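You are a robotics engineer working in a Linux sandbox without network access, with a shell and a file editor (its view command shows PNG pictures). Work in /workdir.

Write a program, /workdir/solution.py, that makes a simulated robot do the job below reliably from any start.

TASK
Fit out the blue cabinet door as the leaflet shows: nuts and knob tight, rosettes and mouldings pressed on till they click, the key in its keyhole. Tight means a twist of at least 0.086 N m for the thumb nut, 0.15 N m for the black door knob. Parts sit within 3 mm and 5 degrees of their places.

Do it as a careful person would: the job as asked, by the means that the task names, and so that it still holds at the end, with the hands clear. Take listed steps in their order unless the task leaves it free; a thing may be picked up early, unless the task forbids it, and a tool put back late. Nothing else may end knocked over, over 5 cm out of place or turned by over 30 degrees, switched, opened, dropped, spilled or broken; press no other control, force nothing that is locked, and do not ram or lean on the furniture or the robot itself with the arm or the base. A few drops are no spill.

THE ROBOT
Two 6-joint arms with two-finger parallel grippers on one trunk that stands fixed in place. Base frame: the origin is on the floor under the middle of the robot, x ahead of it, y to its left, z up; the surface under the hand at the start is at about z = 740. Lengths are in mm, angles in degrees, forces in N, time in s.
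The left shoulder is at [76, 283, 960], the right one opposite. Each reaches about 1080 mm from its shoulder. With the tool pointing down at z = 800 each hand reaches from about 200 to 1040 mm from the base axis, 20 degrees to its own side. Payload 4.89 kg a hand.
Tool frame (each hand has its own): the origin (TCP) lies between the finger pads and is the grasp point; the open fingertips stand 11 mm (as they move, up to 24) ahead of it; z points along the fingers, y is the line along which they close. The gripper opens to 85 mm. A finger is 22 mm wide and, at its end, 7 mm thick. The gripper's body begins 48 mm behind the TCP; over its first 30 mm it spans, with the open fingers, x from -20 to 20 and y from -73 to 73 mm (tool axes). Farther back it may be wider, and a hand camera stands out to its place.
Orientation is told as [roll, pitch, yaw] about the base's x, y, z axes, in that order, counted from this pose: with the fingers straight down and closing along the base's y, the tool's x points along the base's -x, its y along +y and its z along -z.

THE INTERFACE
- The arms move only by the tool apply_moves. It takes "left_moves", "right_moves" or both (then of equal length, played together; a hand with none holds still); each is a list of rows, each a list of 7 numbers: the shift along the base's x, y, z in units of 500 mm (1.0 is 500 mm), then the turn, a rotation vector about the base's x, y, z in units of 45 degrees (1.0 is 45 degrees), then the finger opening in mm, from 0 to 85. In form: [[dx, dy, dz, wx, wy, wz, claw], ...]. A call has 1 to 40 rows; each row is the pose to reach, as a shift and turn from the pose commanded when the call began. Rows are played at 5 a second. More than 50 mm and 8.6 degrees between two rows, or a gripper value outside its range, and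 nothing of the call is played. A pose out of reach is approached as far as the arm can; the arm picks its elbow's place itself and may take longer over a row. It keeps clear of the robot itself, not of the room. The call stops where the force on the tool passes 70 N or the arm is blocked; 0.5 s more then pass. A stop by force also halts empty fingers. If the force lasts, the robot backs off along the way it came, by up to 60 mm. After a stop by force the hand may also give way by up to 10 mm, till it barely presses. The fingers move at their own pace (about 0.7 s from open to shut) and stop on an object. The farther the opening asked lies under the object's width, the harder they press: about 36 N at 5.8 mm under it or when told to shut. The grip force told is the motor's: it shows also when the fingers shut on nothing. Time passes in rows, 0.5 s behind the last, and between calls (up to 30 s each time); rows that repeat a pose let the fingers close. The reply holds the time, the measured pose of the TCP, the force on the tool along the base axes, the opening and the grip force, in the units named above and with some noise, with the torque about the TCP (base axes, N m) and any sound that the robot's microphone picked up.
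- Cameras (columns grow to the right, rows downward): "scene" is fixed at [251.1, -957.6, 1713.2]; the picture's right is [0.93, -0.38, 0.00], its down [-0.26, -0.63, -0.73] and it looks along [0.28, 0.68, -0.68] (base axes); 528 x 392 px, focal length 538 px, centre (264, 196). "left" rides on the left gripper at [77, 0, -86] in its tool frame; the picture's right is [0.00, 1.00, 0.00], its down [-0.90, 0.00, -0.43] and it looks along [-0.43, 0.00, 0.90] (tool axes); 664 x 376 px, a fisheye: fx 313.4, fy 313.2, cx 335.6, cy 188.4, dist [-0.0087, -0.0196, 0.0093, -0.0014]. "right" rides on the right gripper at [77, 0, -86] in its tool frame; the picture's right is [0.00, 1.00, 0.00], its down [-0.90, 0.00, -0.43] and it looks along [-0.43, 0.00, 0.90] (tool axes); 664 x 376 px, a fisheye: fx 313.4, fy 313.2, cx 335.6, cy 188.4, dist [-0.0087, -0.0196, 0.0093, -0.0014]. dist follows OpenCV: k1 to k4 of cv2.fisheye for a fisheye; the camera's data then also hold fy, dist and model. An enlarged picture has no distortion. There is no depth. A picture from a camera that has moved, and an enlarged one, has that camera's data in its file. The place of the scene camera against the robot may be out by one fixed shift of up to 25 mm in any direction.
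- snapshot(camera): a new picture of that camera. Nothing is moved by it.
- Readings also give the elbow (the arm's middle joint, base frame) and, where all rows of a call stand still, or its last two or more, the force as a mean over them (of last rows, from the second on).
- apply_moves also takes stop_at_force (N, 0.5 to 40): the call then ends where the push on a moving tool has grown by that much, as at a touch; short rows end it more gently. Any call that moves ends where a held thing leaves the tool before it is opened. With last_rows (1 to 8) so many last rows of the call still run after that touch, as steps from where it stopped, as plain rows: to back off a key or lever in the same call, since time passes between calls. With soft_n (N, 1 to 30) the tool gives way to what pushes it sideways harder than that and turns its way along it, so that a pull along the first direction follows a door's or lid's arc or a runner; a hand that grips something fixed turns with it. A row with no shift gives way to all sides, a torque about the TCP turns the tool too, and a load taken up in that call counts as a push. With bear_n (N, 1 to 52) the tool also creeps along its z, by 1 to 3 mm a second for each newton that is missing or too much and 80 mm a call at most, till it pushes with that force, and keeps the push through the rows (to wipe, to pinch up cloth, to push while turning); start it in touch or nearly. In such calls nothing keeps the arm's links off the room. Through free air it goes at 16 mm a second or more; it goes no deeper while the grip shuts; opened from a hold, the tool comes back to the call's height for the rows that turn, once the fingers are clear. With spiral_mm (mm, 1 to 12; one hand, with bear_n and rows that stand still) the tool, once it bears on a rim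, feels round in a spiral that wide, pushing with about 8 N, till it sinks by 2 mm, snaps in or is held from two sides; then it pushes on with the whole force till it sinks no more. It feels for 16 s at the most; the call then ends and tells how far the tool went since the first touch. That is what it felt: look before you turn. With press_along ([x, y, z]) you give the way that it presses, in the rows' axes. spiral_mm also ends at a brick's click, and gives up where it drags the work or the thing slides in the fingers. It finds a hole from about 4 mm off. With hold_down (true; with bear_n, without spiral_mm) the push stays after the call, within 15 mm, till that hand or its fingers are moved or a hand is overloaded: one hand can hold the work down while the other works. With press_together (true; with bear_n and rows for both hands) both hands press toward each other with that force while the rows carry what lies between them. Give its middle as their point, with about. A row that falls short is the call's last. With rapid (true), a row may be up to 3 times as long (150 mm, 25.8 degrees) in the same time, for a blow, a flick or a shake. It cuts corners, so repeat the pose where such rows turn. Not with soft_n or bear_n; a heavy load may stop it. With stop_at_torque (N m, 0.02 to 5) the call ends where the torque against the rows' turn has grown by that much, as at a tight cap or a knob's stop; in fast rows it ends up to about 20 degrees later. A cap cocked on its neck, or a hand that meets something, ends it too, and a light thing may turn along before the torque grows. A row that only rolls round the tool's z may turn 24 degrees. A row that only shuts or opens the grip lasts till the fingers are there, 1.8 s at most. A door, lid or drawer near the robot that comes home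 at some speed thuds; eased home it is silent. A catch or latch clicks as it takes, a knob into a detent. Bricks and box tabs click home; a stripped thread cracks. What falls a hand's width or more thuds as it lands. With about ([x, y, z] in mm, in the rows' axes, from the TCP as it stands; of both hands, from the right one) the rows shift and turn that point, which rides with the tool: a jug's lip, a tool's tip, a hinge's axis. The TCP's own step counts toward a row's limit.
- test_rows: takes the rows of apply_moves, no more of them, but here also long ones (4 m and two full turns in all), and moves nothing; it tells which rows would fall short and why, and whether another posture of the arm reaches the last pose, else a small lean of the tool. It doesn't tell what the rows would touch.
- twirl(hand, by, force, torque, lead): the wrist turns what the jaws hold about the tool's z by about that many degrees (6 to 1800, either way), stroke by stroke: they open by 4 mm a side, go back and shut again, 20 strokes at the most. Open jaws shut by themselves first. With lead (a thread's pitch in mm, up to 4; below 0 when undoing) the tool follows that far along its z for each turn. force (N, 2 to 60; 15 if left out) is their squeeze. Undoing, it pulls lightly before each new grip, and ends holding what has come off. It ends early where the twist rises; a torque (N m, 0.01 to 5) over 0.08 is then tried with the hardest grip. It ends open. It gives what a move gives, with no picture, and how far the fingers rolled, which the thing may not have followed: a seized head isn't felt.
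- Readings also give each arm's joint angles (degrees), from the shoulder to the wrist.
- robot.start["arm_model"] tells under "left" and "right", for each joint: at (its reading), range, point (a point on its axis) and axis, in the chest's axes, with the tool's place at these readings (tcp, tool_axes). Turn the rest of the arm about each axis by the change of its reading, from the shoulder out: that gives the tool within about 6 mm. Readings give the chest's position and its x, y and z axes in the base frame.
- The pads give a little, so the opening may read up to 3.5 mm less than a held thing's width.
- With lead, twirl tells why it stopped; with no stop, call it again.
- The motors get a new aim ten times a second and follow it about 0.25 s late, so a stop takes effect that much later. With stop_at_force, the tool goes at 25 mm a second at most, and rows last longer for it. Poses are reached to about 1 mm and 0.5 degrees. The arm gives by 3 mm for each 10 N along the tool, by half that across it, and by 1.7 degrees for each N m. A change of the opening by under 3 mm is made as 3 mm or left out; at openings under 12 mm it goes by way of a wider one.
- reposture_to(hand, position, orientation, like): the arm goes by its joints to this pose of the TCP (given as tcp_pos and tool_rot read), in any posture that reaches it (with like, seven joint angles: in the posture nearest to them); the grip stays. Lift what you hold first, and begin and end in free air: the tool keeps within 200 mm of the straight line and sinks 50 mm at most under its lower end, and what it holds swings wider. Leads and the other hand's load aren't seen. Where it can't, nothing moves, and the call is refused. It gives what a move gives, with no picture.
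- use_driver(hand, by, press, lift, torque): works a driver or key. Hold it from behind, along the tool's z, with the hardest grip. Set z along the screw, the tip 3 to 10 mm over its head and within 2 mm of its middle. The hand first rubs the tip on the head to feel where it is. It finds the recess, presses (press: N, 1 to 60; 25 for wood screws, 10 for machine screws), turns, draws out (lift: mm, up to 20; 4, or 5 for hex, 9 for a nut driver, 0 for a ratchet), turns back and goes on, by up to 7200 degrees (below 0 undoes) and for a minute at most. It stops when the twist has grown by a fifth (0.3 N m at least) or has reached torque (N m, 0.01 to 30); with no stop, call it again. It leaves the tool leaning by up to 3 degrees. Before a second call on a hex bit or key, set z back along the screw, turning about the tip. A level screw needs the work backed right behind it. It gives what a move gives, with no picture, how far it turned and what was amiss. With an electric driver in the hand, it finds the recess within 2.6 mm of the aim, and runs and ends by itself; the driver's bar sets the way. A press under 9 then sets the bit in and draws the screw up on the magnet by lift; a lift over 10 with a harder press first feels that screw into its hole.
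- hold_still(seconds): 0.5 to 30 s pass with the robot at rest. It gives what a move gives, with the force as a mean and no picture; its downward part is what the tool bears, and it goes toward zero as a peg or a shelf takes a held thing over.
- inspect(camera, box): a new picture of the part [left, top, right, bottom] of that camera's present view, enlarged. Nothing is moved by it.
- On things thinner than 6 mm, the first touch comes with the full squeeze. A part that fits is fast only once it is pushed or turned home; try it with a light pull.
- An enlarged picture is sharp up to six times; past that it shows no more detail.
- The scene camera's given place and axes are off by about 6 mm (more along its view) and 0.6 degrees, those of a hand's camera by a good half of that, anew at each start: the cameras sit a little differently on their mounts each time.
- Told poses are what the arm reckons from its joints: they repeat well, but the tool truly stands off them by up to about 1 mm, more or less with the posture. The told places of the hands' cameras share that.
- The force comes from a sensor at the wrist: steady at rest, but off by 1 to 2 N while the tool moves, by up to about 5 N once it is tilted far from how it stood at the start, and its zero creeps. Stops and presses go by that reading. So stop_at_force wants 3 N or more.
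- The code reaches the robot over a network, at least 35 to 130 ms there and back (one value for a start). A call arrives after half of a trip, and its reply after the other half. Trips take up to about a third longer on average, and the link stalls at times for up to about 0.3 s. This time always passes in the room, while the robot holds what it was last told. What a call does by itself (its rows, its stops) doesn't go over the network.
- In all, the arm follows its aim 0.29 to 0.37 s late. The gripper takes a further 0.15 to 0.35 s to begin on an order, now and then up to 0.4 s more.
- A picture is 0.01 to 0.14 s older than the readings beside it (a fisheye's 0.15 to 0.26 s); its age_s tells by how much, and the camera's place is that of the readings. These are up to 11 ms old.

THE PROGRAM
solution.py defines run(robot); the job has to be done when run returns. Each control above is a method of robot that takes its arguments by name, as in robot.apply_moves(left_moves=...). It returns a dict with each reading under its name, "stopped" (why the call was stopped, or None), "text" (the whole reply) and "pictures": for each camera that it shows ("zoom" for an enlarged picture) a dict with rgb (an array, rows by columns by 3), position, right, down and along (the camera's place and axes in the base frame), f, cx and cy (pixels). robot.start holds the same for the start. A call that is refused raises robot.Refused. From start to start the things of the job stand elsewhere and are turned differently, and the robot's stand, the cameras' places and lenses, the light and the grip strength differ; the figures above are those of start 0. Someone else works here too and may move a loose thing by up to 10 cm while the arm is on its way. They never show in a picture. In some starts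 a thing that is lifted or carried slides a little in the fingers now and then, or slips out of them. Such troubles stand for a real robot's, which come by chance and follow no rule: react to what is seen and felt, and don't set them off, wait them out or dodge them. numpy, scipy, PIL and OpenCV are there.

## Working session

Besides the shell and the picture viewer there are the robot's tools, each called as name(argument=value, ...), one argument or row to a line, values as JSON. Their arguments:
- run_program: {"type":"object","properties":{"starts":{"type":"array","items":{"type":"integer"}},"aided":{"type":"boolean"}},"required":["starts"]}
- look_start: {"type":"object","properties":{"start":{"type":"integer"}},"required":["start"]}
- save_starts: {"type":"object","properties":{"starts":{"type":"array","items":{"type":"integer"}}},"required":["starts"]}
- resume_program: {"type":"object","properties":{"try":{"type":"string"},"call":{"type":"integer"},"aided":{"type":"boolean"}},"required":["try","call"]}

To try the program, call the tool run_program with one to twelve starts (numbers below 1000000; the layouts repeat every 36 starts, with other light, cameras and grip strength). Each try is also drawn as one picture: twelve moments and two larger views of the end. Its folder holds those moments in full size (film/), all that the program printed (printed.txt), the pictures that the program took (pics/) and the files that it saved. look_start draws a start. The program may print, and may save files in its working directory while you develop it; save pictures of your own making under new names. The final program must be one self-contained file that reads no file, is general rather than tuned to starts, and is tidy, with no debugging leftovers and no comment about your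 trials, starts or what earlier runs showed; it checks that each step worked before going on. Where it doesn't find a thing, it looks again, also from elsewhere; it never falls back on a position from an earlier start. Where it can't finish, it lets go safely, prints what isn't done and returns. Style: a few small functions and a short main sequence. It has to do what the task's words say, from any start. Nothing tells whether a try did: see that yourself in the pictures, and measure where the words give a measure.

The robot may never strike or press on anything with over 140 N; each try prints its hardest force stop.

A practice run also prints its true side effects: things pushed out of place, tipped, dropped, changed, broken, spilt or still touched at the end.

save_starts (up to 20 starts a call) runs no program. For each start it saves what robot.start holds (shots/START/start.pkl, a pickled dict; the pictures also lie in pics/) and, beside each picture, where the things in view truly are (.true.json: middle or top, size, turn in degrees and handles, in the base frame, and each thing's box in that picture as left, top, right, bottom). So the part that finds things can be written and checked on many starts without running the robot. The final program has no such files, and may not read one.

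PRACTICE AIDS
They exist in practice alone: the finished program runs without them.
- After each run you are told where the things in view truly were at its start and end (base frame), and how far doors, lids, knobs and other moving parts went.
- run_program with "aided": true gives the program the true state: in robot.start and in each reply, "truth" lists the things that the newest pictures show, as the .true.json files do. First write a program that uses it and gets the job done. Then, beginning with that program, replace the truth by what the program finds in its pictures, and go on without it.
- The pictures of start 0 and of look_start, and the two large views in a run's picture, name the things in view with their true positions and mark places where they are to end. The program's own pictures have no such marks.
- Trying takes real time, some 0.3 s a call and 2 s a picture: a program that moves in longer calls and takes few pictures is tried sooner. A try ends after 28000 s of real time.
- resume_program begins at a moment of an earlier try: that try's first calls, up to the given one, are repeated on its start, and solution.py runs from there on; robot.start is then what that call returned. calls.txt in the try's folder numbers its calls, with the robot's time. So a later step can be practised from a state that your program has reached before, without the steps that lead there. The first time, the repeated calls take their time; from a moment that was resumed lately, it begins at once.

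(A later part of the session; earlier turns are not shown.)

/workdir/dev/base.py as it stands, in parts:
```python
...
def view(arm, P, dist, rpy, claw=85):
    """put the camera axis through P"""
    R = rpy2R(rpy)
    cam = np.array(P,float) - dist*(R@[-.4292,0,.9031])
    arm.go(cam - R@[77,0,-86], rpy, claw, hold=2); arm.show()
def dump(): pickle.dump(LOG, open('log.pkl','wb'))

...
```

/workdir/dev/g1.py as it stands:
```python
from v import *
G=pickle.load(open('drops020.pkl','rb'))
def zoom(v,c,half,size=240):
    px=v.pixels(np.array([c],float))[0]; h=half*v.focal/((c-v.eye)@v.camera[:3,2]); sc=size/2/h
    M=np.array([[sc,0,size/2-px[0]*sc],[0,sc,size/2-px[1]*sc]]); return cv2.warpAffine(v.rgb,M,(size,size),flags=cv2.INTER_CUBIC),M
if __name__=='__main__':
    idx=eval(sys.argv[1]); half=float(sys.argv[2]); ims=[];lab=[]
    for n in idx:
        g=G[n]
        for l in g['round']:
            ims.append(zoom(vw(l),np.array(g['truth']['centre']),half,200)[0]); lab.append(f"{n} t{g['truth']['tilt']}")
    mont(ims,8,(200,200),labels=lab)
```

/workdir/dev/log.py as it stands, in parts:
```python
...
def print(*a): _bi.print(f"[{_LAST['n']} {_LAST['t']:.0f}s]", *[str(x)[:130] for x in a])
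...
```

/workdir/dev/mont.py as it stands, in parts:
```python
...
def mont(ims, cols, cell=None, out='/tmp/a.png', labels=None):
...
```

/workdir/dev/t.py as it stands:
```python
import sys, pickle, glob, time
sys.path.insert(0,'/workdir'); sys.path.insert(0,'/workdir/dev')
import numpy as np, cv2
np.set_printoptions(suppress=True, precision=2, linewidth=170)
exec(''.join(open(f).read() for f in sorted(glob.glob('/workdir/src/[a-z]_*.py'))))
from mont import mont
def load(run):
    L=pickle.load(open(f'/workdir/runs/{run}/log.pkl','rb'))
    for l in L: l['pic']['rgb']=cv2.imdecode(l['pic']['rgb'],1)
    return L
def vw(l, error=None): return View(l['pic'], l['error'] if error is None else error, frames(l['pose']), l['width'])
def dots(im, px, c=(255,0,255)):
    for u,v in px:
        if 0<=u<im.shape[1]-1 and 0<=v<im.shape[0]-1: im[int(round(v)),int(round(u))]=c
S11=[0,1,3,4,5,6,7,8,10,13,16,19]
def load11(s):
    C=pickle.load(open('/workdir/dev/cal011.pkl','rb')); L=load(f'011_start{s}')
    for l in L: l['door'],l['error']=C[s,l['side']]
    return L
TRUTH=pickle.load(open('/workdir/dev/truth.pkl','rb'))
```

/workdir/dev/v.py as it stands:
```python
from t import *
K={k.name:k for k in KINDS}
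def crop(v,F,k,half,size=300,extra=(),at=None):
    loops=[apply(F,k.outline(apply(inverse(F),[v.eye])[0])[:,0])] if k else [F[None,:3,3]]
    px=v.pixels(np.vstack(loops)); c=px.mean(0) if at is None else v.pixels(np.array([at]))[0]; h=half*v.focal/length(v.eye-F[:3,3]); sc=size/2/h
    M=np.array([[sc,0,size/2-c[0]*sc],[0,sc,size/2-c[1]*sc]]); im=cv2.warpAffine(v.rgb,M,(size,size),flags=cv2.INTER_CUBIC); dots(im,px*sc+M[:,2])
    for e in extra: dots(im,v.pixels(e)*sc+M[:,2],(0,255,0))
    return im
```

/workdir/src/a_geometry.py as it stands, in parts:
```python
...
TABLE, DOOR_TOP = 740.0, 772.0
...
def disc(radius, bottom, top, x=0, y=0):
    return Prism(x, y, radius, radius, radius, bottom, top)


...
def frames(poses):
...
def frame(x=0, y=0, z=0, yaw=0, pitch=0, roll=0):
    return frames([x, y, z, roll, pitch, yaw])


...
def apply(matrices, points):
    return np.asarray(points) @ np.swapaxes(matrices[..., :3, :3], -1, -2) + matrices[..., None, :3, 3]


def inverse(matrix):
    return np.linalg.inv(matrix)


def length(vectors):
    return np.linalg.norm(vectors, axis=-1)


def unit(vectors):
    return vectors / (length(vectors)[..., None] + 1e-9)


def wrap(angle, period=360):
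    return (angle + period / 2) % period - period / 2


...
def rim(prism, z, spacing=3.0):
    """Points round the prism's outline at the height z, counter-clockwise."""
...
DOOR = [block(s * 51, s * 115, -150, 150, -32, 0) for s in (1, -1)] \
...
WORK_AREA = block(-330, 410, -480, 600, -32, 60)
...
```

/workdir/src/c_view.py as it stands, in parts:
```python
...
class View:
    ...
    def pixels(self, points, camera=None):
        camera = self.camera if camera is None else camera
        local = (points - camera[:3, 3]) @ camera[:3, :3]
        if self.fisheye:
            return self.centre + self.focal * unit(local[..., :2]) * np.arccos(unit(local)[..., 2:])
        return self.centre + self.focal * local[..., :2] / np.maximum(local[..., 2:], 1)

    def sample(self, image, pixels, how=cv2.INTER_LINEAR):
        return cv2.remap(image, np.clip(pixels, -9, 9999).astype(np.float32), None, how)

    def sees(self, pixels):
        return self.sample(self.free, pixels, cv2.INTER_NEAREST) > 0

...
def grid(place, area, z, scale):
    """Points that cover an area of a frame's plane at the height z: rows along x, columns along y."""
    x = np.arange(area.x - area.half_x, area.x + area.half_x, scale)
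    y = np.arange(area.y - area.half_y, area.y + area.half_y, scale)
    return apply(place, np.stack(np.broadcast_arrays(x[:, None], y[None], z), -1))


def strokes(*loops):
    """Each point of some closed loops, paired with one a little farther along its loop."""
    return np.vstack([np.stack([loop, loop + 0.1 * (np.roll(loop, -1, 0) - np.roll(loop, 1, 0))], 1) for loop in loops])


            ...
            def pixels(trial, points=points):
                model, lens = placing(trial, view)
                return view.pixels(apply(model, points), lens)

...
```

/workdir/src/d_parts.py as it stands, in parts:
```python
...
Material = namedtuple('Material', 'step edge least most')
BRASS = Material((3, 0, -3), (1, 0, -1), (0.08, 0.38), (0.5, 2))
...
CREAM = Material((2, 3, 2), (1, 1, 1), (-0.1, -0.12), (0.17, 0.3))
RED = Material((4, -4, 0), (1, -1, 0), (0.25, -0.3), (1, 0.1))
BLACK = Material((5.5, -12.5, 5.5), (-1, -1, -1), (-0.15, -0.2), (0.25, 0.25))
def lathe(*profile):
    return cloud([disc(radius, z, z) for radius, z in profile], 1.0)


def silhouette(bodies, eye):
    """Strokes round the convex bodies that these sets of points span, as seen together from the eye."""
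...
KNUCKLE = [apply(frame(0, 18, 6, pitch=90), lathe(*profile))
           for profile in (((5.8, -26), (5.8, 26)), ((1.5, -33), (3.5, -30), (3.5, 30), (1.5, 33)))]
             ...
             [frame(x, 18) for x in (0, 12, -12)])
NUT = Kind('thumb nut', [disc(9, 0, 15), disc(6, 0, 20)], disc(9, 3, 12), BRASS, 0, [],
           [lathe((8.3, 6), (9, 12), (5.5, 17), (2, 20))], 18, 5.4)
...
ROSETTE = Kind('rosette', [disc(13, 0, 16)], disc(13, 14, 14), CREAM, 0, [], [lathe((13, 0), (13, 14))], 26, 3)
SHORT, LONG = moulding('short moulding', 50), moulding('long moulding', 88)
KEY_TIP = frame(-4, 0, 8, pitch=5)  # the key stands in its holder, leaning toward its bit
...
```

View /tmp/b.png

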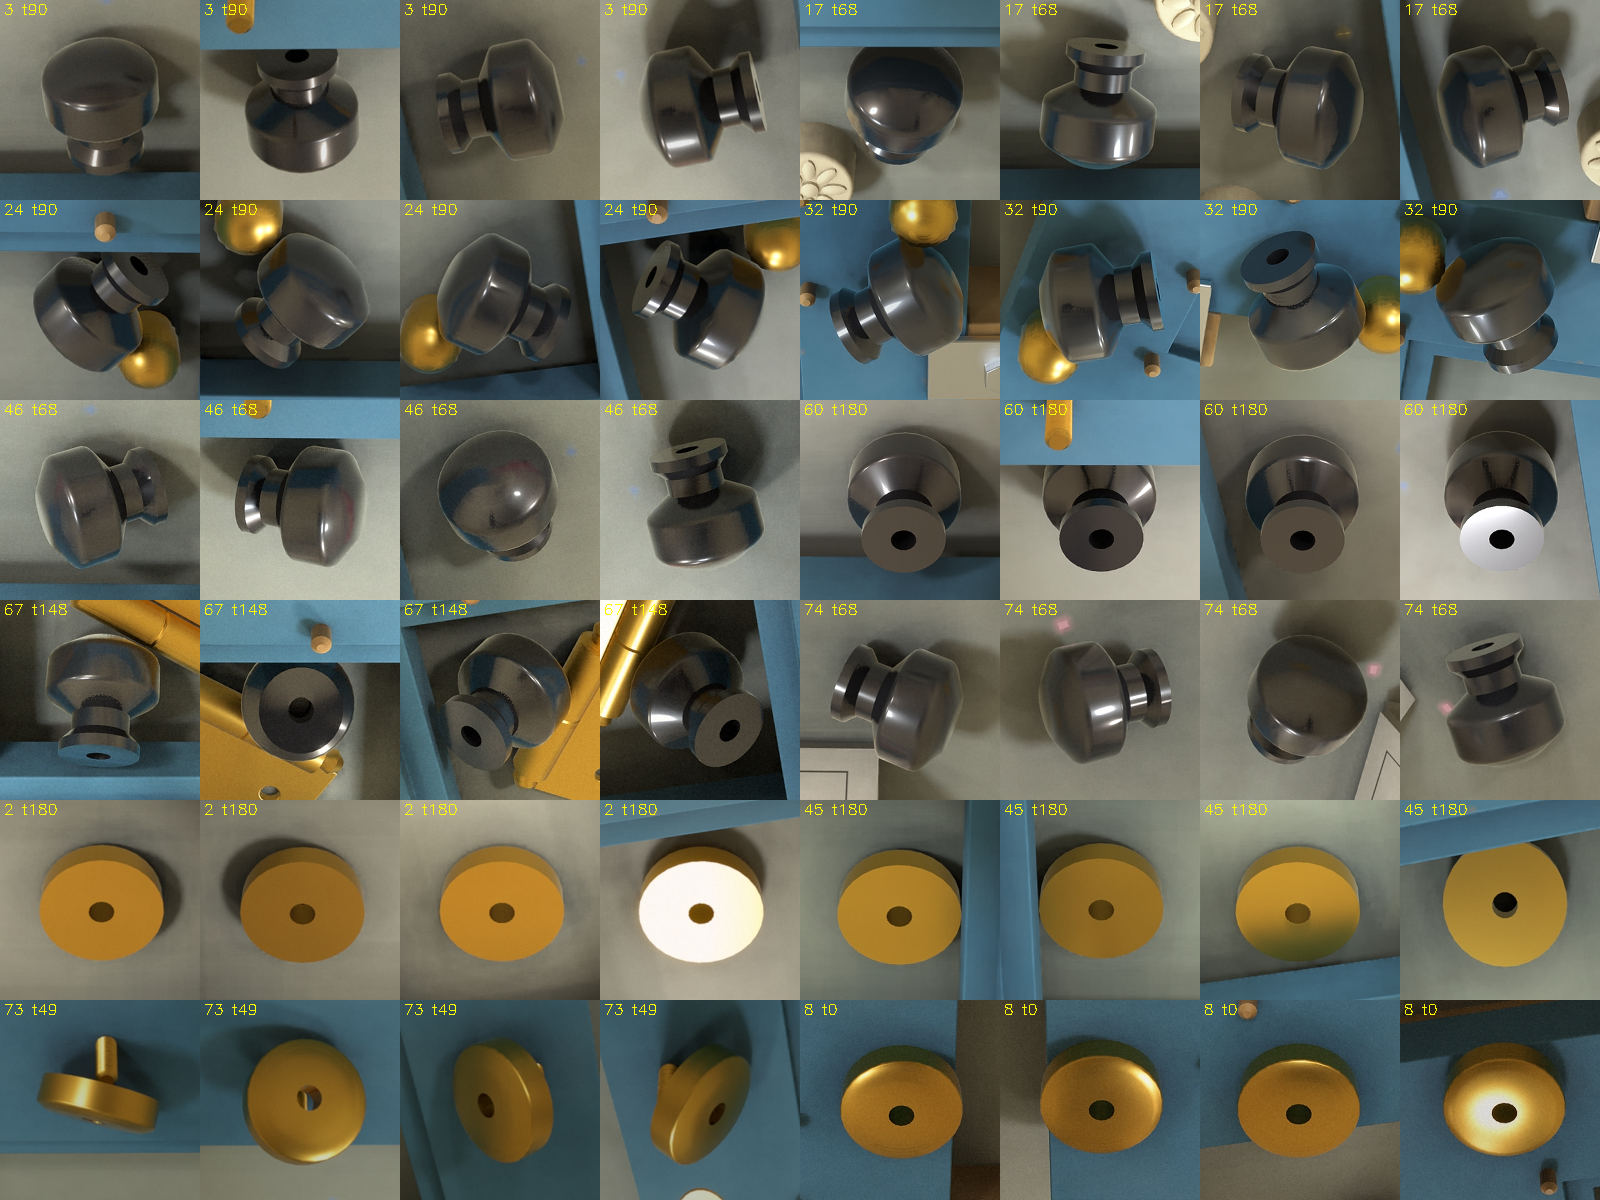

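View /tmp/a.png

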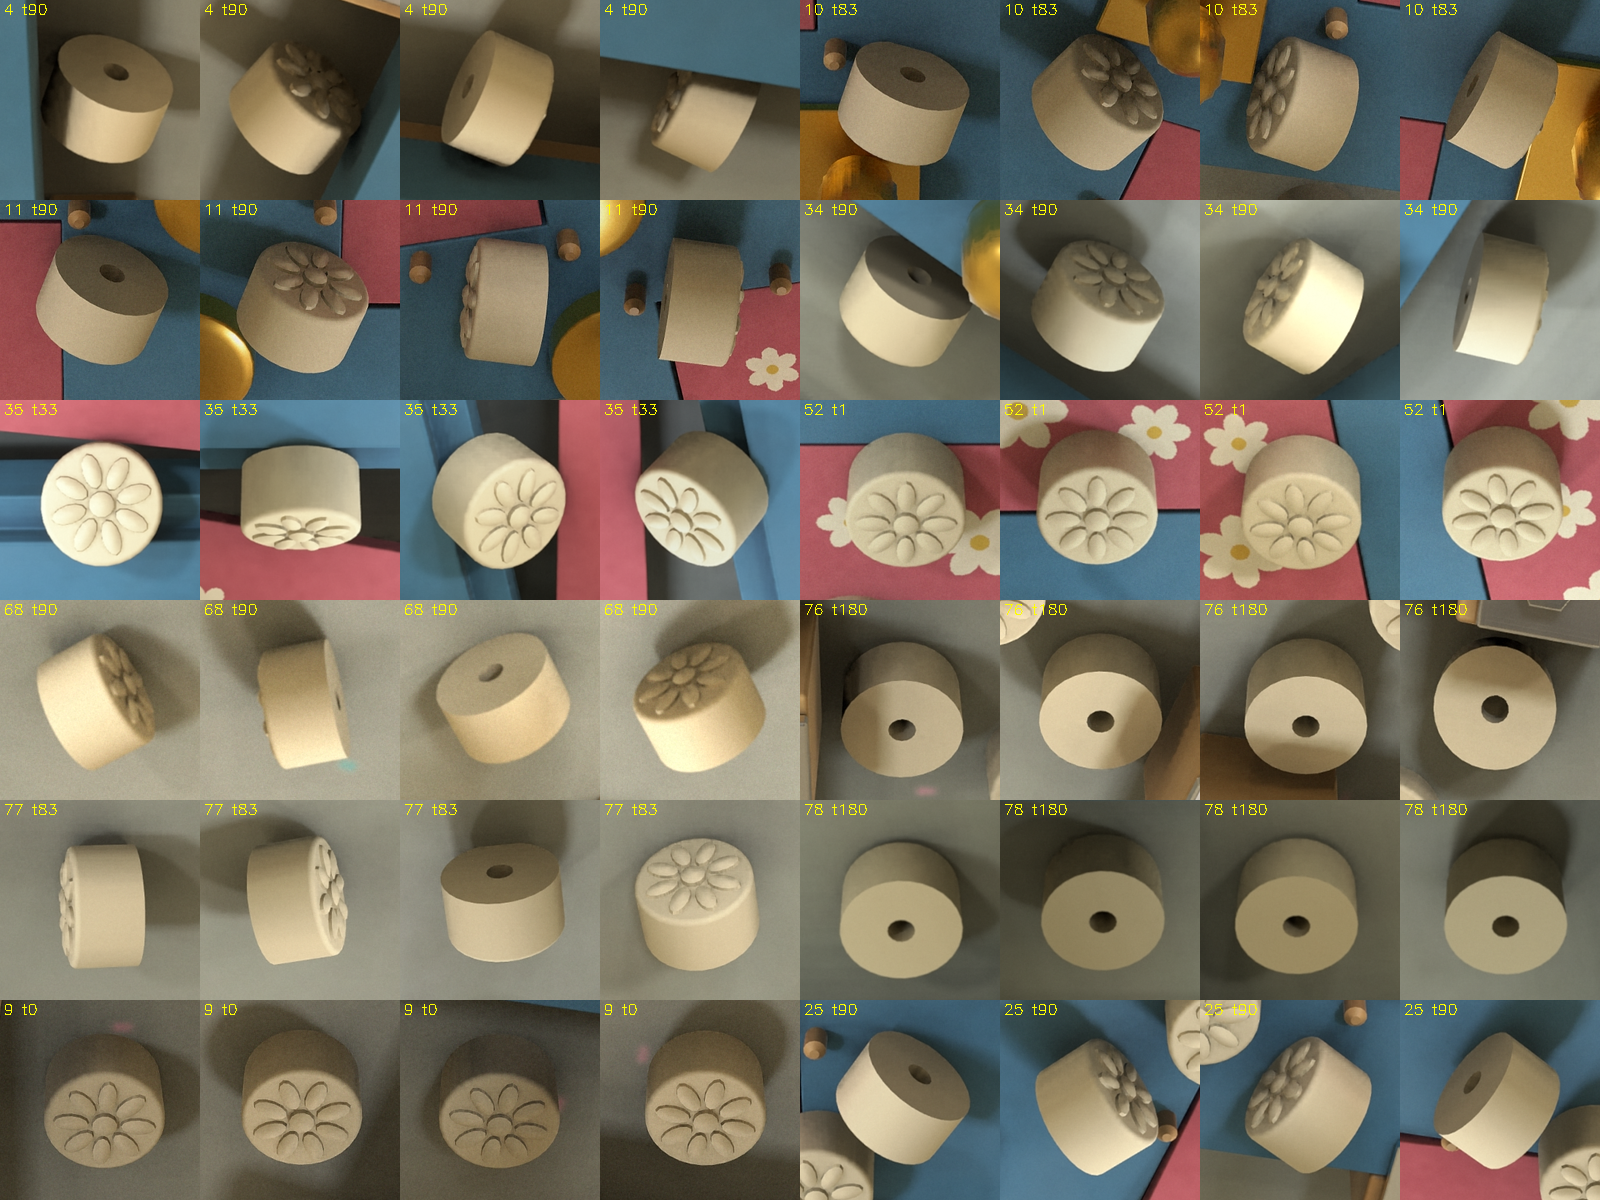

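```bash
cd /workdir/dev && python g1.py "[0,28,49,63,14,64,6,20,40,48,56,81]" 48 && cp /tmp/a.png /tmp/b.png && python g1.py "[5,13,26,38,39,62,79,12,33,75]" 110
```

```text
(no output)
```

View /tmp/b.png

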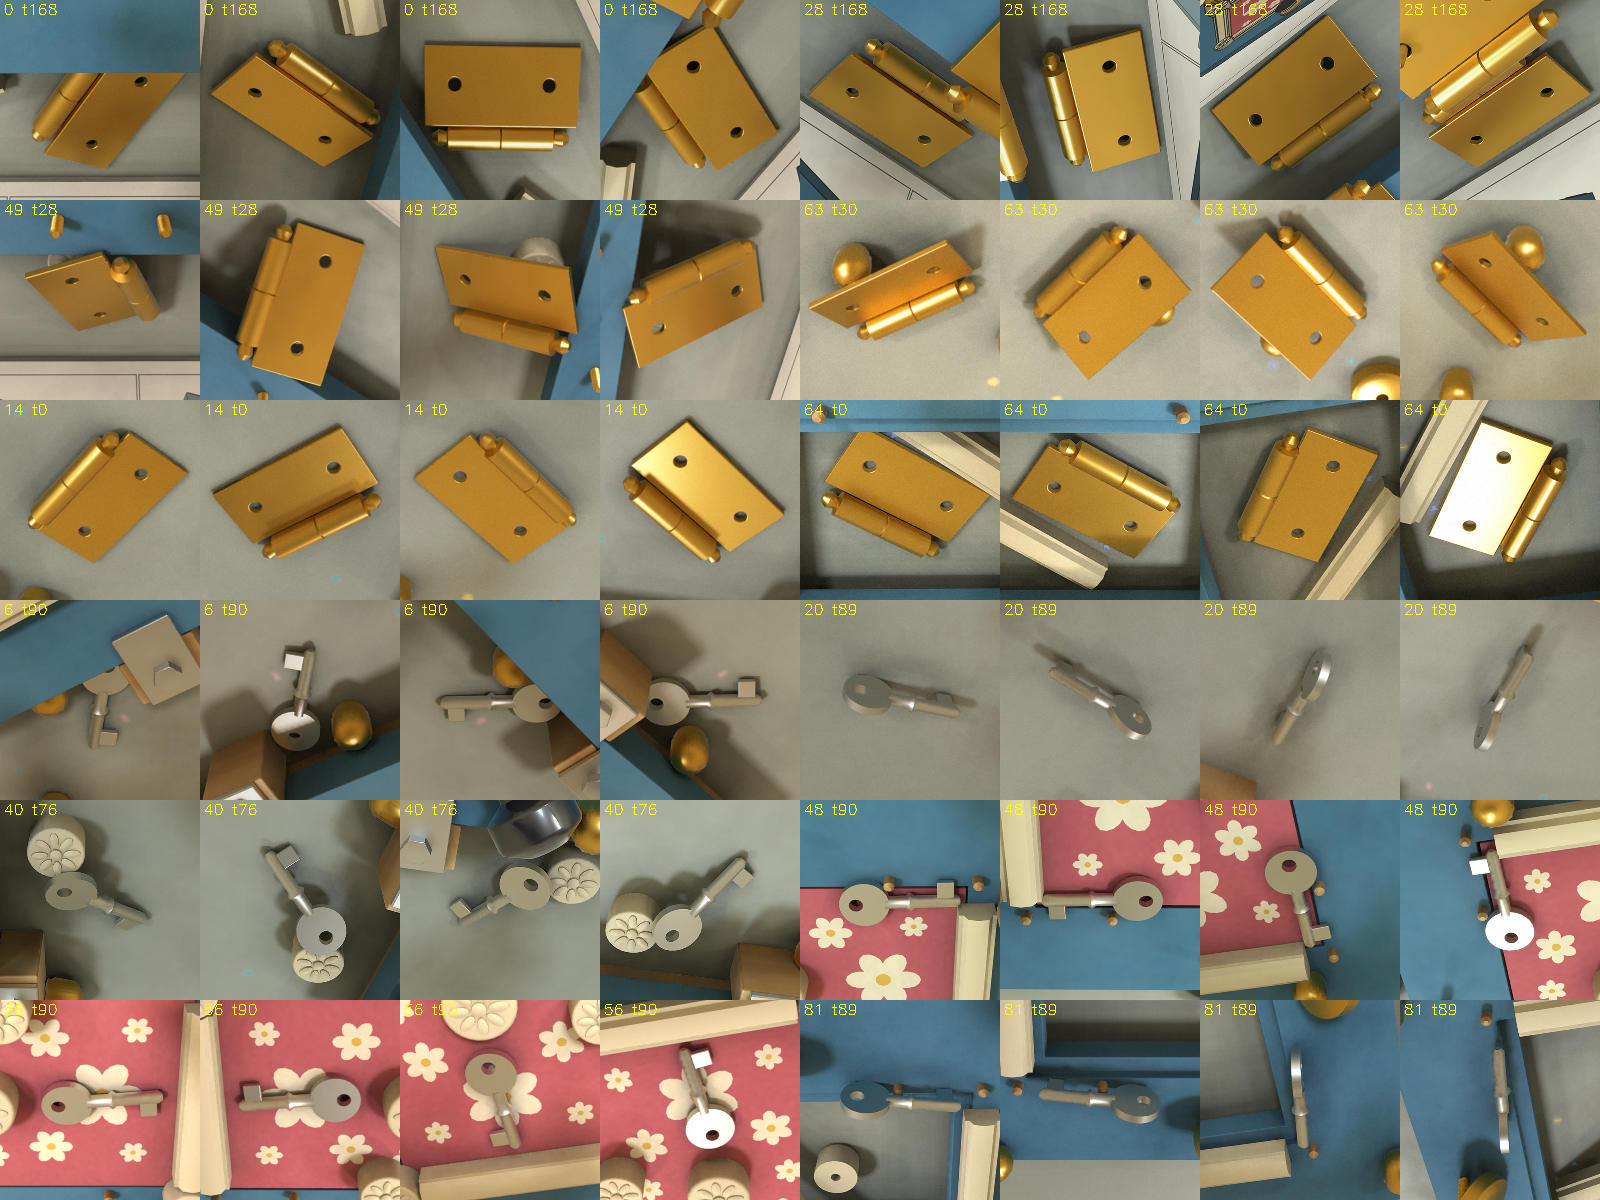

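View /tmp/a.png

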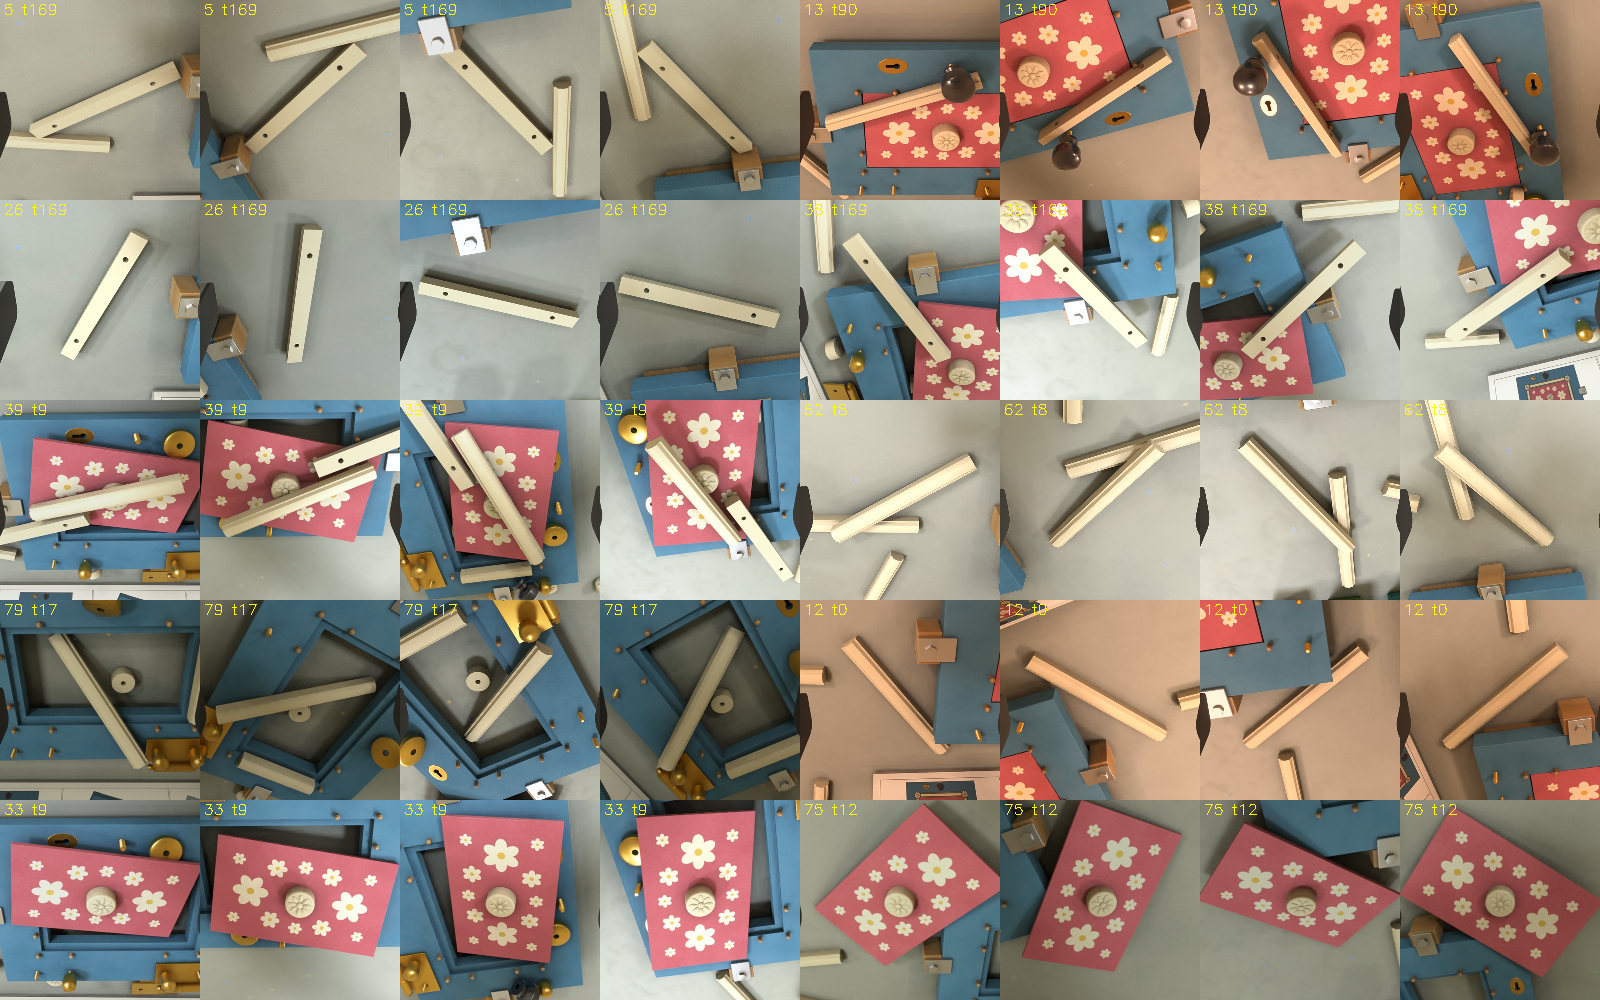

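```bash
cd /workdir/dev && cat > six.py <<'E'
from v import *
import functools
def box(x0,x1,y0,y1,z0,z1): return np.array(list(itertools.product((x0,x1),(y0,y1),(z0,z1))),float)
def hole(r,z,x=0,y=0,up=False):
    loop=rim(disc(r,0,0,x,y),z); return loop[::-1] if up else loop
def mould(half):
    prof=[((-9,0),(9,0),(9,9),(-9,9)),((-7,9),(7,9),(5,12.2),(0,13),(-5,12.2))]
    return [np.array([(x,y,z) for x in (half,-half) for y,z in p],float) for p in prof]
class Shape:
    def __init__(s,name,bodies,holes,material):
        s.name,s.bodies,s.holes,s.material=name,bodies,holes,material
        pts=np.vstack(bodies); s.middle=(pts.min(0)+pts.max(0))/2; s.radius=length(pts-s.middle).max()
        from scipy.spatial import ConvexHull
        s.hull=pts[ConvexHull(pts).vertices]
STEEL=Material((1,1,1),None,(-0.15,-0.2),(0.2,0.3))
SH={s.name:s for s in [
 Shape('hinge',[box(-35.8,35.8,-23.1,12.6,0,3)]+KNUCKLE,[(x,-6,z,2.7,s) for x in (22,-22) for z,s in((0,-1),(3,1))],BRASS),
 Shape('thumb nut',[lathe((7.7,0),(8.7,3),(8.7,13),(5.5,17.5),(0.1,20))],[(0,0,0,2.5,-1)],BRASS),
 Shape('backplate',[lathe((17,0),(17,6.5),(14,8),(3.5,9))],[(0,0,0,3.5,-1),(0,0,9,3.5,1)],BRASS),
 Shape('knob',[lathe((11,0),(11,3),(7,6)),lathe((7,6),(7,11)),lathe((7,11),(16,18),(16,27),(8,31),(0.1,32))],[(0,0,0,3.2,-1)],BLACK),
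 Shape('panel',[box(-97.5,97.5,-59.5,59.5,0,4),lathe((16,4),(16,16))],[],RED),
 Shape('rosette',[lathe((13,0),(13,14))],[(0,0,0,2.8,-1)],CREAM),
 Shape('short moulding',mould(50),[(x,0,0,2.8,-1) for x in (30,-30)],CREAM),
 Shape('long moulding',mould(88),[(x,0,0,2.8,-1) for x in (60,-60)],CREAM),
 Shape('key',[lathe((3,0),(3,35)),box(0,11,-1.5,1.5,3,11),apply(frame(0,0,46,roll=90),lathe((12,-2),(12,2)))],[],STEEL)]}
def sphere(n):
    z=(np.arange(n)+0.5)*2/n-1; a=np.arange(n)*2.39996
    return np.c_[np.sqrt(1-z*z)*np.cos(a),np.sqrt(1-z*z)*np.sin(a),z]
SIGHTS=sphere(300)
def outline6(s,eye):
    return np.vstack([silhouette(s.bodies,eye)]+[strokes(hole(r,z,x,y,up>0))[::2] for x,y,z,r,up in s.holes if unit(eye-(x,y,z))[2]*up>0.25])
@functools.cache
def outlines(s,M=48):
    out=[]
    for d in SIGHTS:
        e=outline6(s,s.middle+260*d); out.append(e[np.linspace(0,len(e)-1,M).astype(int)])
    return np.float32(out)
def settle(s,downs):
    arms=s.hull-s.middle
    for step in np.geomspace(0.06,0.01,90):
        low=arms[(downs@arms.T).argmax(1)]
        downs=unit(downs-step*unit(low-(low*downs).sum(1)[:,None]*downs))
    return downs
def edge_distance(view):
    dx,dy=(cv2.Sobel(cv2.GaussianBlur(view.shades,(0,0),1.0),cv2.CV_32F,*o)/8 for o in((1,0),(0,1)))
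    edges=cv2.Canny(np.int16(dx*1000),np.int16(dy*1000),CAN[0],CAN[1],L2gradient=True)>0
    turn=np.degrees(np.arctan2((2*dx*dy).sum(2),(dx*dx-dy*dy).sum(2)))/2+90
    return np.array([cv2.distanceTransform(np.uint8(~(edges&(np.abs(wrap(turn-a,180))<16))),cv2.DIST_L2,3) for a in range(0,180,15)]),edges
CAN=[50,100]
if __name__=='__main__':
    from g1 import G,zoom
    t=time.time()
    for s in SH.values(): outlines(s); print(s.name,round(time.time()-t,1))
    ims=[]
    for n in (20,9,3,12,15,6):
        g=G[n]
        for l in g['round'][:2]:
            v=vw(l); D,e=edge_distance(v); v.rgb=v.rgb.copy(); v.rgb[e]=(255,0,255); ims.append(v.rgb)
    mont(ims,4,(400,400))
E
python six.py
```

```text
hinge 0.5
thumb nut 0.5
backplate 0.7
knob 1.0
panel 1.3
rosette 1.4
short moulding 1.6
long moulding 1.9
key 2.2
```

View /tmp/a.png

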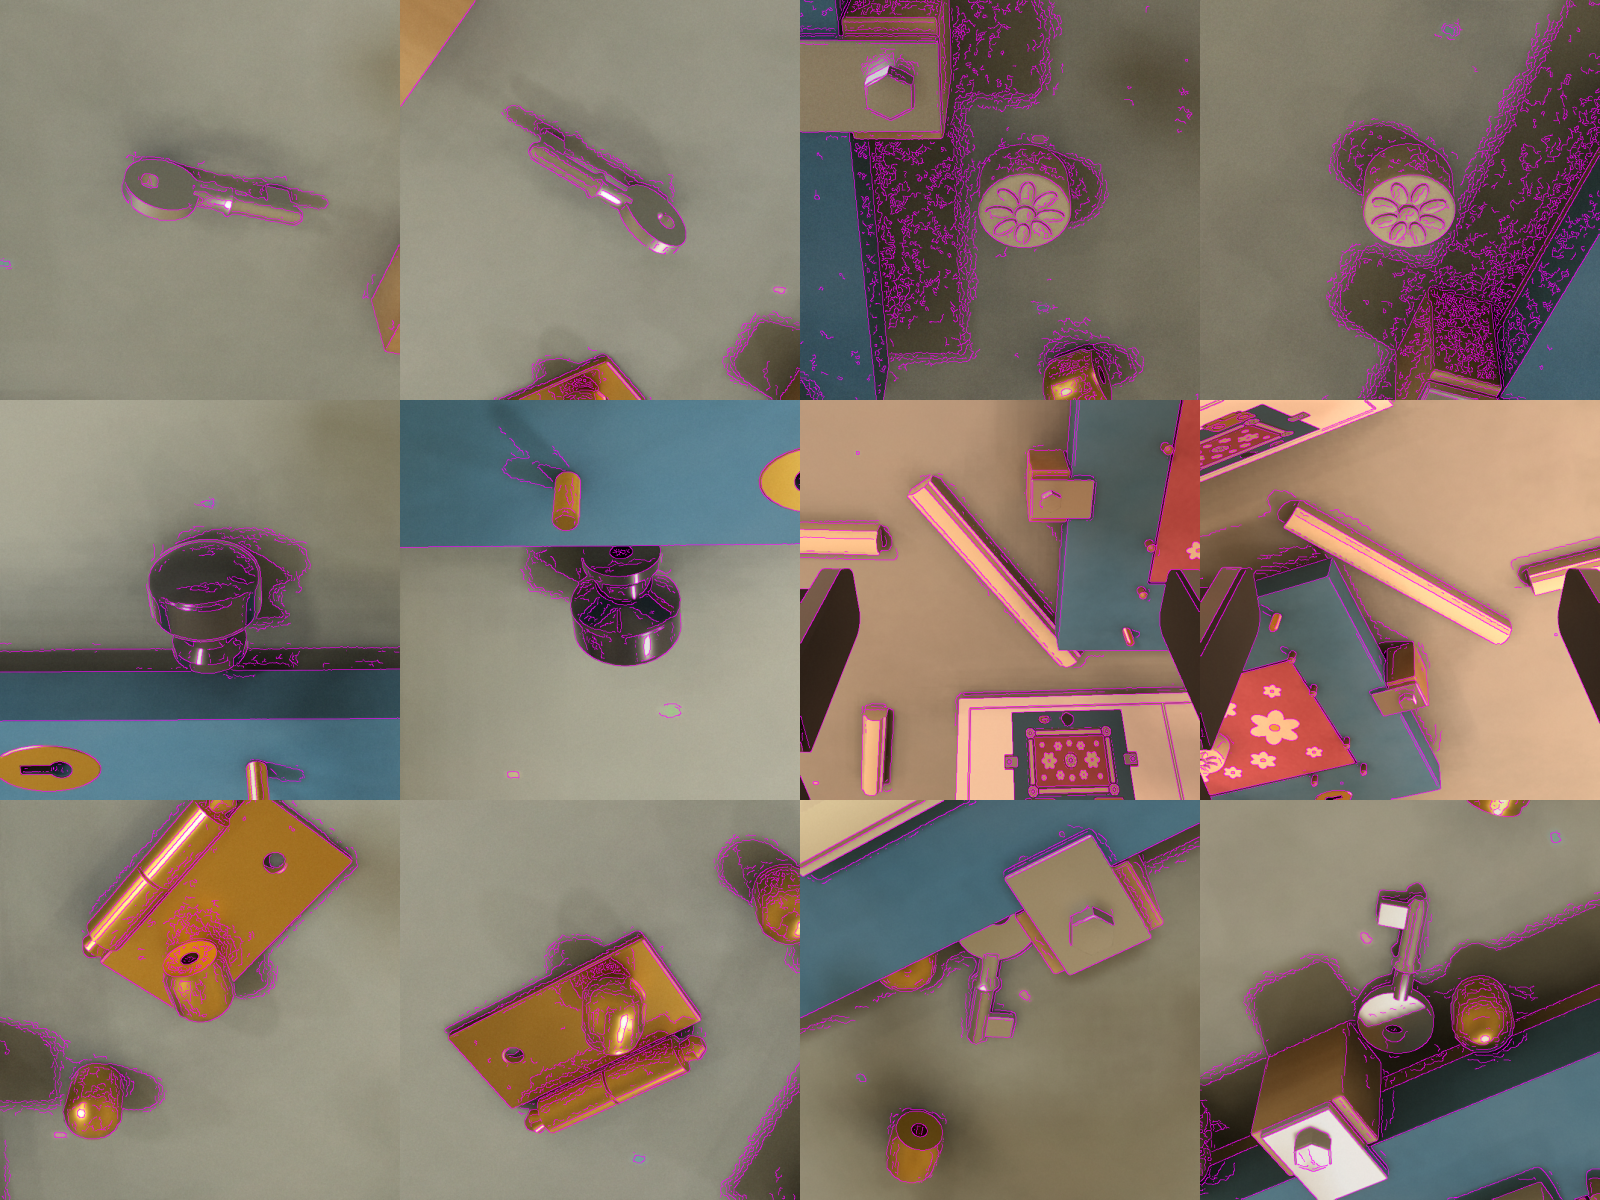

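```bash
cd /workdir/dev && python - <<'E'
s=open('six.py').read()
s=s[:s.index("def edge_distance")]
s+='''
P=dict(can=(90,180),blur=1.4,N=40000,keep=240,spreads=(4,2,1,0.5),hue=0.3,hole=0.06,norm=1.0)
class Scan:
    def __init__(self,view,shape,point,obstacles,table_hue):
        self.view,self.shape=view,shape
        self.zoom=view.focal/((point-view.eye)@view.camera[:3,2])
        shades=cv2.GaussianBlur(np.sqrt(view.rgb+np.float32(15)),(0,0),P['blur'])
        dx,dy=(cv2.Sobel(shades,cv2.CV_32F,*o)*125 for o in((1,0),(0,1)))
        edges=cv2.Canny(np.int16(dx),np.int16(dy),*P['can'],L2gradient=True)>0
        turn=np.degrees(np.arctan2((2*dx*dy).sum(2),(dx*dx-dy*dy).sum(2)))/2+90
        self.far=np.array([cv2.distanceTransform(np.uint8(~(edges&(np.abs(wrap(turn-a,180))<16))),cv2.DIST_L2,3) for a in range(0,180,15)])/self.zoom
        hues=view.logs[...,:2]-view.logs[...,1:]-table_hue
        self.hue=cv2.inRange(np.float32(hues),shape.material.least,shape.material.most)/np.float32(255)
        self.light=view.logs.mean(2)
        self.cover=np.where(view.free,0,9999).astype(np.float32)
        slices=[apply(place,rim(p,z,8)) for place,prisms in obstacles for p in prisms for z in np.arange(p.top,p.bottom,-5)]
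        for sl in sorted(slices,key=lambda s:s[:,2].min()):
            m=np.zeros_like(view.free); 
            pts=sl[unit(sl-view.eye)@view.camera[:3,2]>0.1]
            if len(pts): cv2.fillConvexPoly(self.cover,cv2.convexHull(view.pixels(pts).astype(np.int32)),float(sl[:,2].min()))
        self.cover[view.free==0]=9999; self.cover[[0,-1]]=9999; self.cover[:,[0,-1]]=9999
        self.maps={}
    def near(self,spread):
        if spread not in self.maps:
            r=np.exp(-(self.far/max(spread,1.3/self.zoom))**2); k=int(self.zoom*(8+4*spread))
            self.maps[spread]=np.array([m-P['norm']*cv2.blur(m,(k,k)) for m in r])
        return self.maps[spread]
    def lookup(self,places,points):
        v=self.view; h,w=self.cover.shape
        K=np.array([[v.focal,0,v.centre[0]],[0,v.focal,v.centre[1]],[0,0,1]])@inverse(v.camera)[:3]
        M=np.float32(np.concatenate([K@places,places[:,2:3]],1))
        q=M[:,:,:3]@points+M[:,:,3:]
        x,y=q[:,0]/q[:,2],q[:,1]/q[:,2]
        return x,y,q[:,3]
    def cell(self,x,y):
        h,w=self.cover.shape
        return np.int32(np.clip(y+0.5,0,h-1))*w+np.int32(np.clip(x+0.5,0,w-1))
    def score(self,places,spread,every=1,parts=False):
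        s=self.shape
        sights=unit(np.einsum('nij,ni->nj',places[:,:3,:3],self.view.eye-places[:,:3,3])-s.middle)
        pts=outlines(s)[(np.float32(sights)@np.float32(SIGHTS.T)).argmax(1),::every]
        x,y,z=self.lookup(places,pts.reshape(len(places),-1,3).swapaxes(1,2))
        dx,dy=x[:,1::2]-x[:,::2],y[:,1::2]-y[:,::2]; x,y,z=x[:,::2],y[:,::2],z[:,::2]
        at=self.cell(x,y); seen=self.cover.ravel()[at]<z+3
        way=np.int32(np.arctan2(dy,dx)*np.float32(12/np.pi)+24.5)%12
        edge=self.near(spread).ravel()[way*self.cover.size+at]
        k=np.float32(1.5*self.zoom)/np.sqrt(dx*dx+dy*dy+1e-9)
        hue=self.hue.ravel()[self.cell(x+dy*k,y-dx*k)]
        total=np.where(seen,edge+P['hue']*(hue-1),0.1).mean(1)
        dark=0
        if spread<=1:
          for hx,hy,hz,r,up in s.holes:
            ring=np.float32([(hx+f*r*c,hy+f*r*sn,hz) for f in (0.5,1.6) for c,sn in((1,0),(0,1),(-1,0),(0,-1))]).T
            x,y,z=self.lookup(places,ring); at=self.cell(x,y); L=self.light.ravel()[at]
            dark=dark+np.clip((np.sort(L[:,4:],1)[:,1]-L[:,:4].mean(1))/0.1-1.5,-1,1)*(sights[:,2]*up>0.3)*(self.cover.ravel()[at]<z+3).all(1)/len(s.holes)
        if parts: return np.where(seen,edge,0.1).mean(1),hue.mean(1),dark,seen.mean(1)
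        return total+P['hole']*dark*(s.material is not BRASS or s.name=='thumb nut')
def scores(scans,places,spread,every=1):
    return np.concatenate([np.mean([sc.score(b,spread,every) for sc in scans],0) for b in np.array_split(places,len(places)//2000+1)])
def resting(shape,centres,door,rng):
    """random frames that rest on the table or the door, middles above these points"""
    downs=sphere(200); downs=np.vstack([settle(shape,downs),np.tile([0,0,-1.0],(60,1))])
    n=len(centres); d=unit(downs[rng.integers(len(downs),size=n)]+rng.normal(0,0.25,(n,3))*(rng.random((n,1))<0.35))
    R=frames(np.c_[np.zeros((n,3)),np.degrees(np.arctan2(-d[:,1],-d[:,2])),np.degrees(np.arcsin(d[:,0])),rng.uniform(0,360,n)])
    return R,((shape.hull-shape.middle)[::max(1,len(shape.hull)//60)]@d.T).max(0)
def placed(R,centres,shape):
    R=R.copy(); R[:,:3,3]=centres-R[:,:3,:3]@shape.middle; return R
def climb(scans,shape,places,spread,rounds,rng,children=10,every=1):
    n=len(places); best=scores(scans,places,spread,every); M=frame(*shape.middle)
    size=np.maximum(np.ptp(shape.hull,axis=0)/2,3); lever=np.array([max(size[1],size[2]),max(size[0],size[2]),max(size[0],size[1])])
    for i in range(rounds):
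        step=rng.normal(0,1,(n*children,6))*spread*rng.choice([0.15,0.4,1],(n*children,1))*(rng.random((n*children,6))<0.5)
        step[:,3:]*=57/lever
        trials=np.repeat(places,children,0)@(M@frames(step)@inverse(M))
        sc=scores(scans,trials,spread,every).reshape(n,children); k=sc.argmax(1); up=sc.max(1)>best
        places[up]=trials.reshape(n,children,4,4)[np.arange(n),k][up]; best=np.maximum(best,sc.max(1))
    o=np.argsort(-best); return places[o],best[o]
TURNS=frames([(0,0,0,r,p,y) for r in (0,90,180,270) for p,y in ((0,0),(0,180),(90,0),(-90,0))])
def estimate(scans,shape,point,door,rng):
    n=P['N']; centres=point+rng.normal(0,1,(n,3))*[7,7,7]
    R,h=resting(shape,centres,door,rng); centres[:,2]=np.maximum(centres[:,2],TABLE+h)
    places=placed(R,centres,shape)
    places=places[np.argsort(-scores(scans,places,4,2))[:P['keep']]]
    places,b=climb(scans,shape,places,4,6,rng,every=2)
    places,b=climb(scans,shape,places[:120],2,12,rng,every=2)
    places,b=climb(scans,shape,places[:40],1,12,rng)
    M=frame(*shape.middle)
    places=np.concatenate([places[:6]]+[p@M@TURNS@inverse(M) for p in places[:2]])
    places,b=climb(scans,shape,places,2,8,rng)
    places,b=climb(scans,shape,places,1,15,rng)
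    places,b=climb(scans,shape,places[:12],0.5,25,rng)
    return places,b
def table_hues(s):
    L=load(f'020_start{s}'); out={}
    for side in('left','right'):
        H=[]
        for l in L[:26]:
            if l['side']==side and 'look_at' in l['tag']:
                v=vw(l); px=v.pixels(grid(l['door'],WORK_AREA,-32,6)); H.append(v.sample(v.logs[...,:2]-v.logs[...,1:],px)[v.sees(px)])
        out[side]=np.median(np.vstack(H),0)
    return out
def scans_of(g,ls,point,TH):
    shape=SH[g['kind']]; out=[]; door=g['round'][0]['door']
    for l in ls:
        v=vw(l); 
        if P.get('fix',1): v.camera=door@inverse(l['door'])@v.camera
        obst=[(door,DOOR[:6])]+[(p,K[k].solid) for k,p in l['fitted'] if p[0,3]<1500]
        out.append(Scan(v,shape,point,obst,TH[g['s']][l['side']]))
    return out
def report(shape,place,t):
    c=apply(place,[shape.middle])[0]; tilt=np.degrees(np.arccos(np.clip(place[2,2],-1,1)))
    return c-t['centre'],tilt
if __name__=='__main__':
    from g1 import G,zoom
    import os
    if not os.path.exists('TH.pkl'): pickle.dump({s:table_hues(s) for s in {g['s'] for g in G}},open('TH.pkl','wb'))
    TH=pickle.load(open('TH.pkl','rb'))
    if len(sys.argv)>2: P.update(eval(sys.argv[2]))
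    res=pickle.load(open('six.pkl','rb')) if os.path.exists('six.pkl') else {}
    for n in eval(sys.argv[1]):
        g=G[n]; rng=np.random.default_rng(n); t=time.time(); shape=SH[g['kind']]; tr=g['truth']
        point=np.array(tr['centre'])+rng.normal(0,3,3)
        scans=scans_of(g,g['round'],point,TH); t1=time.time()
        places,b=estimate(scans,shape,point,g['round'][0]['door'],rng); res[n]=places[0]
        e,tilt=report(shape,places[0],tr)
        other=[bb for p,bb in zip(places,b) if p[:3,2]@places[0][:3,2]<0.8]
        print(n,g['kind'][-8:],''.join(l['side'][0] for l in g['round']),np.round(e,1),'tilt',round(tilt),tr['tilt'],'s %.2f'%b[0],'alt %.2f'%(other[0] if other else 0),'%.1f %.1fs'%(t1-t,time.time()-t1),'BAD' if length(e)>3 or abs(tilt-tr['tilt'])>8 else '')
    pickle.dump(res,open('six.pkl','wb'))
'''
open('six.py','w').write(s)
E
python six.py "range(0,20)"
```

```text
0 hinge rrrr [0.2 0.  0.8] tilt 167 168 s 0.54 alt 0.36 0.9 3.1s 
1 humb nut llll [0.1 0.2 0.4] tilt 89 90 s 0.53 alt 0.46 0.9 2.3s 
2 ackplate llll [-0.3 -0.1  1. ] tilt 179 180 s 0.58 alt 0.47 0.8 2.3s 
3 knob rrrr [0.3 0.  0.4] tilt 91 90 s 0.50 alt 0.19 0.8 2.7s 
4 rosette llll [-1.2  0.9  0.6] tilt 91 90 s 0.61 alt 0.57 0.8 2.3s 
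5 moulding rrrr [0.1 0.3 1.2] tilt 169 169 s 0.69 alt 0.50 0.8 2.6s 
6 key llll [-0.1  0.1  0.6] tilt 89 90 s 0.44 alt 0.11 0.9 2.5s 
7 humb nut llll [ 0.5 -1.  -0.2] tilt 85 90 s 0.49 alt 0.00 0.9 2.1s 
8 ackplate llll [0.9 0.1 1.3] tilt 1 0 s 0.61 alt 0.50 0.9 2.1s 
9 rosette llll [ 0.5  0.4 -0.7] tilt 2 0 s 0.62 alt 0.51 0.9 2.1s 
10 rosette llll [-0.1  0.5  0.4] tilt 83 83 s 0.81 alt 0.71 0.9 1.9s 
11 rosette llll [-0.9 -0.   0.3] tilt 90 90 s 0.68 alt 0.60 0.8 2.0s 
12 moulding rrrr [ 2.1 -2.4  1.4] tilt 54 0 s 0.61 alt 0.52 0.8 2.1s BAD
13 moulding rrrr [ 0.8 -0.2  0.7] tilt 91 90 s 0.62 alt 0.49 0.9 2.1s 
14 hinge llll [-0.2 -0.1  0.6] tilt 0 0 s 0.53 alt 0.18 0.8 2.2s 
15 humb nut llll [0.7 0.3 1.1] tilt 91 90 s 0.45 alt 0.26 0.8 2.0s 
16 ackplate llll [0.5 0.  1.7] tilt 1 0 s 0.52 alt 0.43 0.8 2.0s 
17 knob rrrr [0.1 0.2 0.4] tilt 67 68 s 0.47 alt 0.20 0.8 2.2s 
18 rosette rrrr [-0.2  0.2 -0.6] tilt 1 0 s 0.70 alt 0.61 0.8 2.2s 
19 moulding rrrr [ 1.4 -2.6  1.6] tilt 55 0 s 0.59 alt 0.58 0.8 2.4s BAD
```

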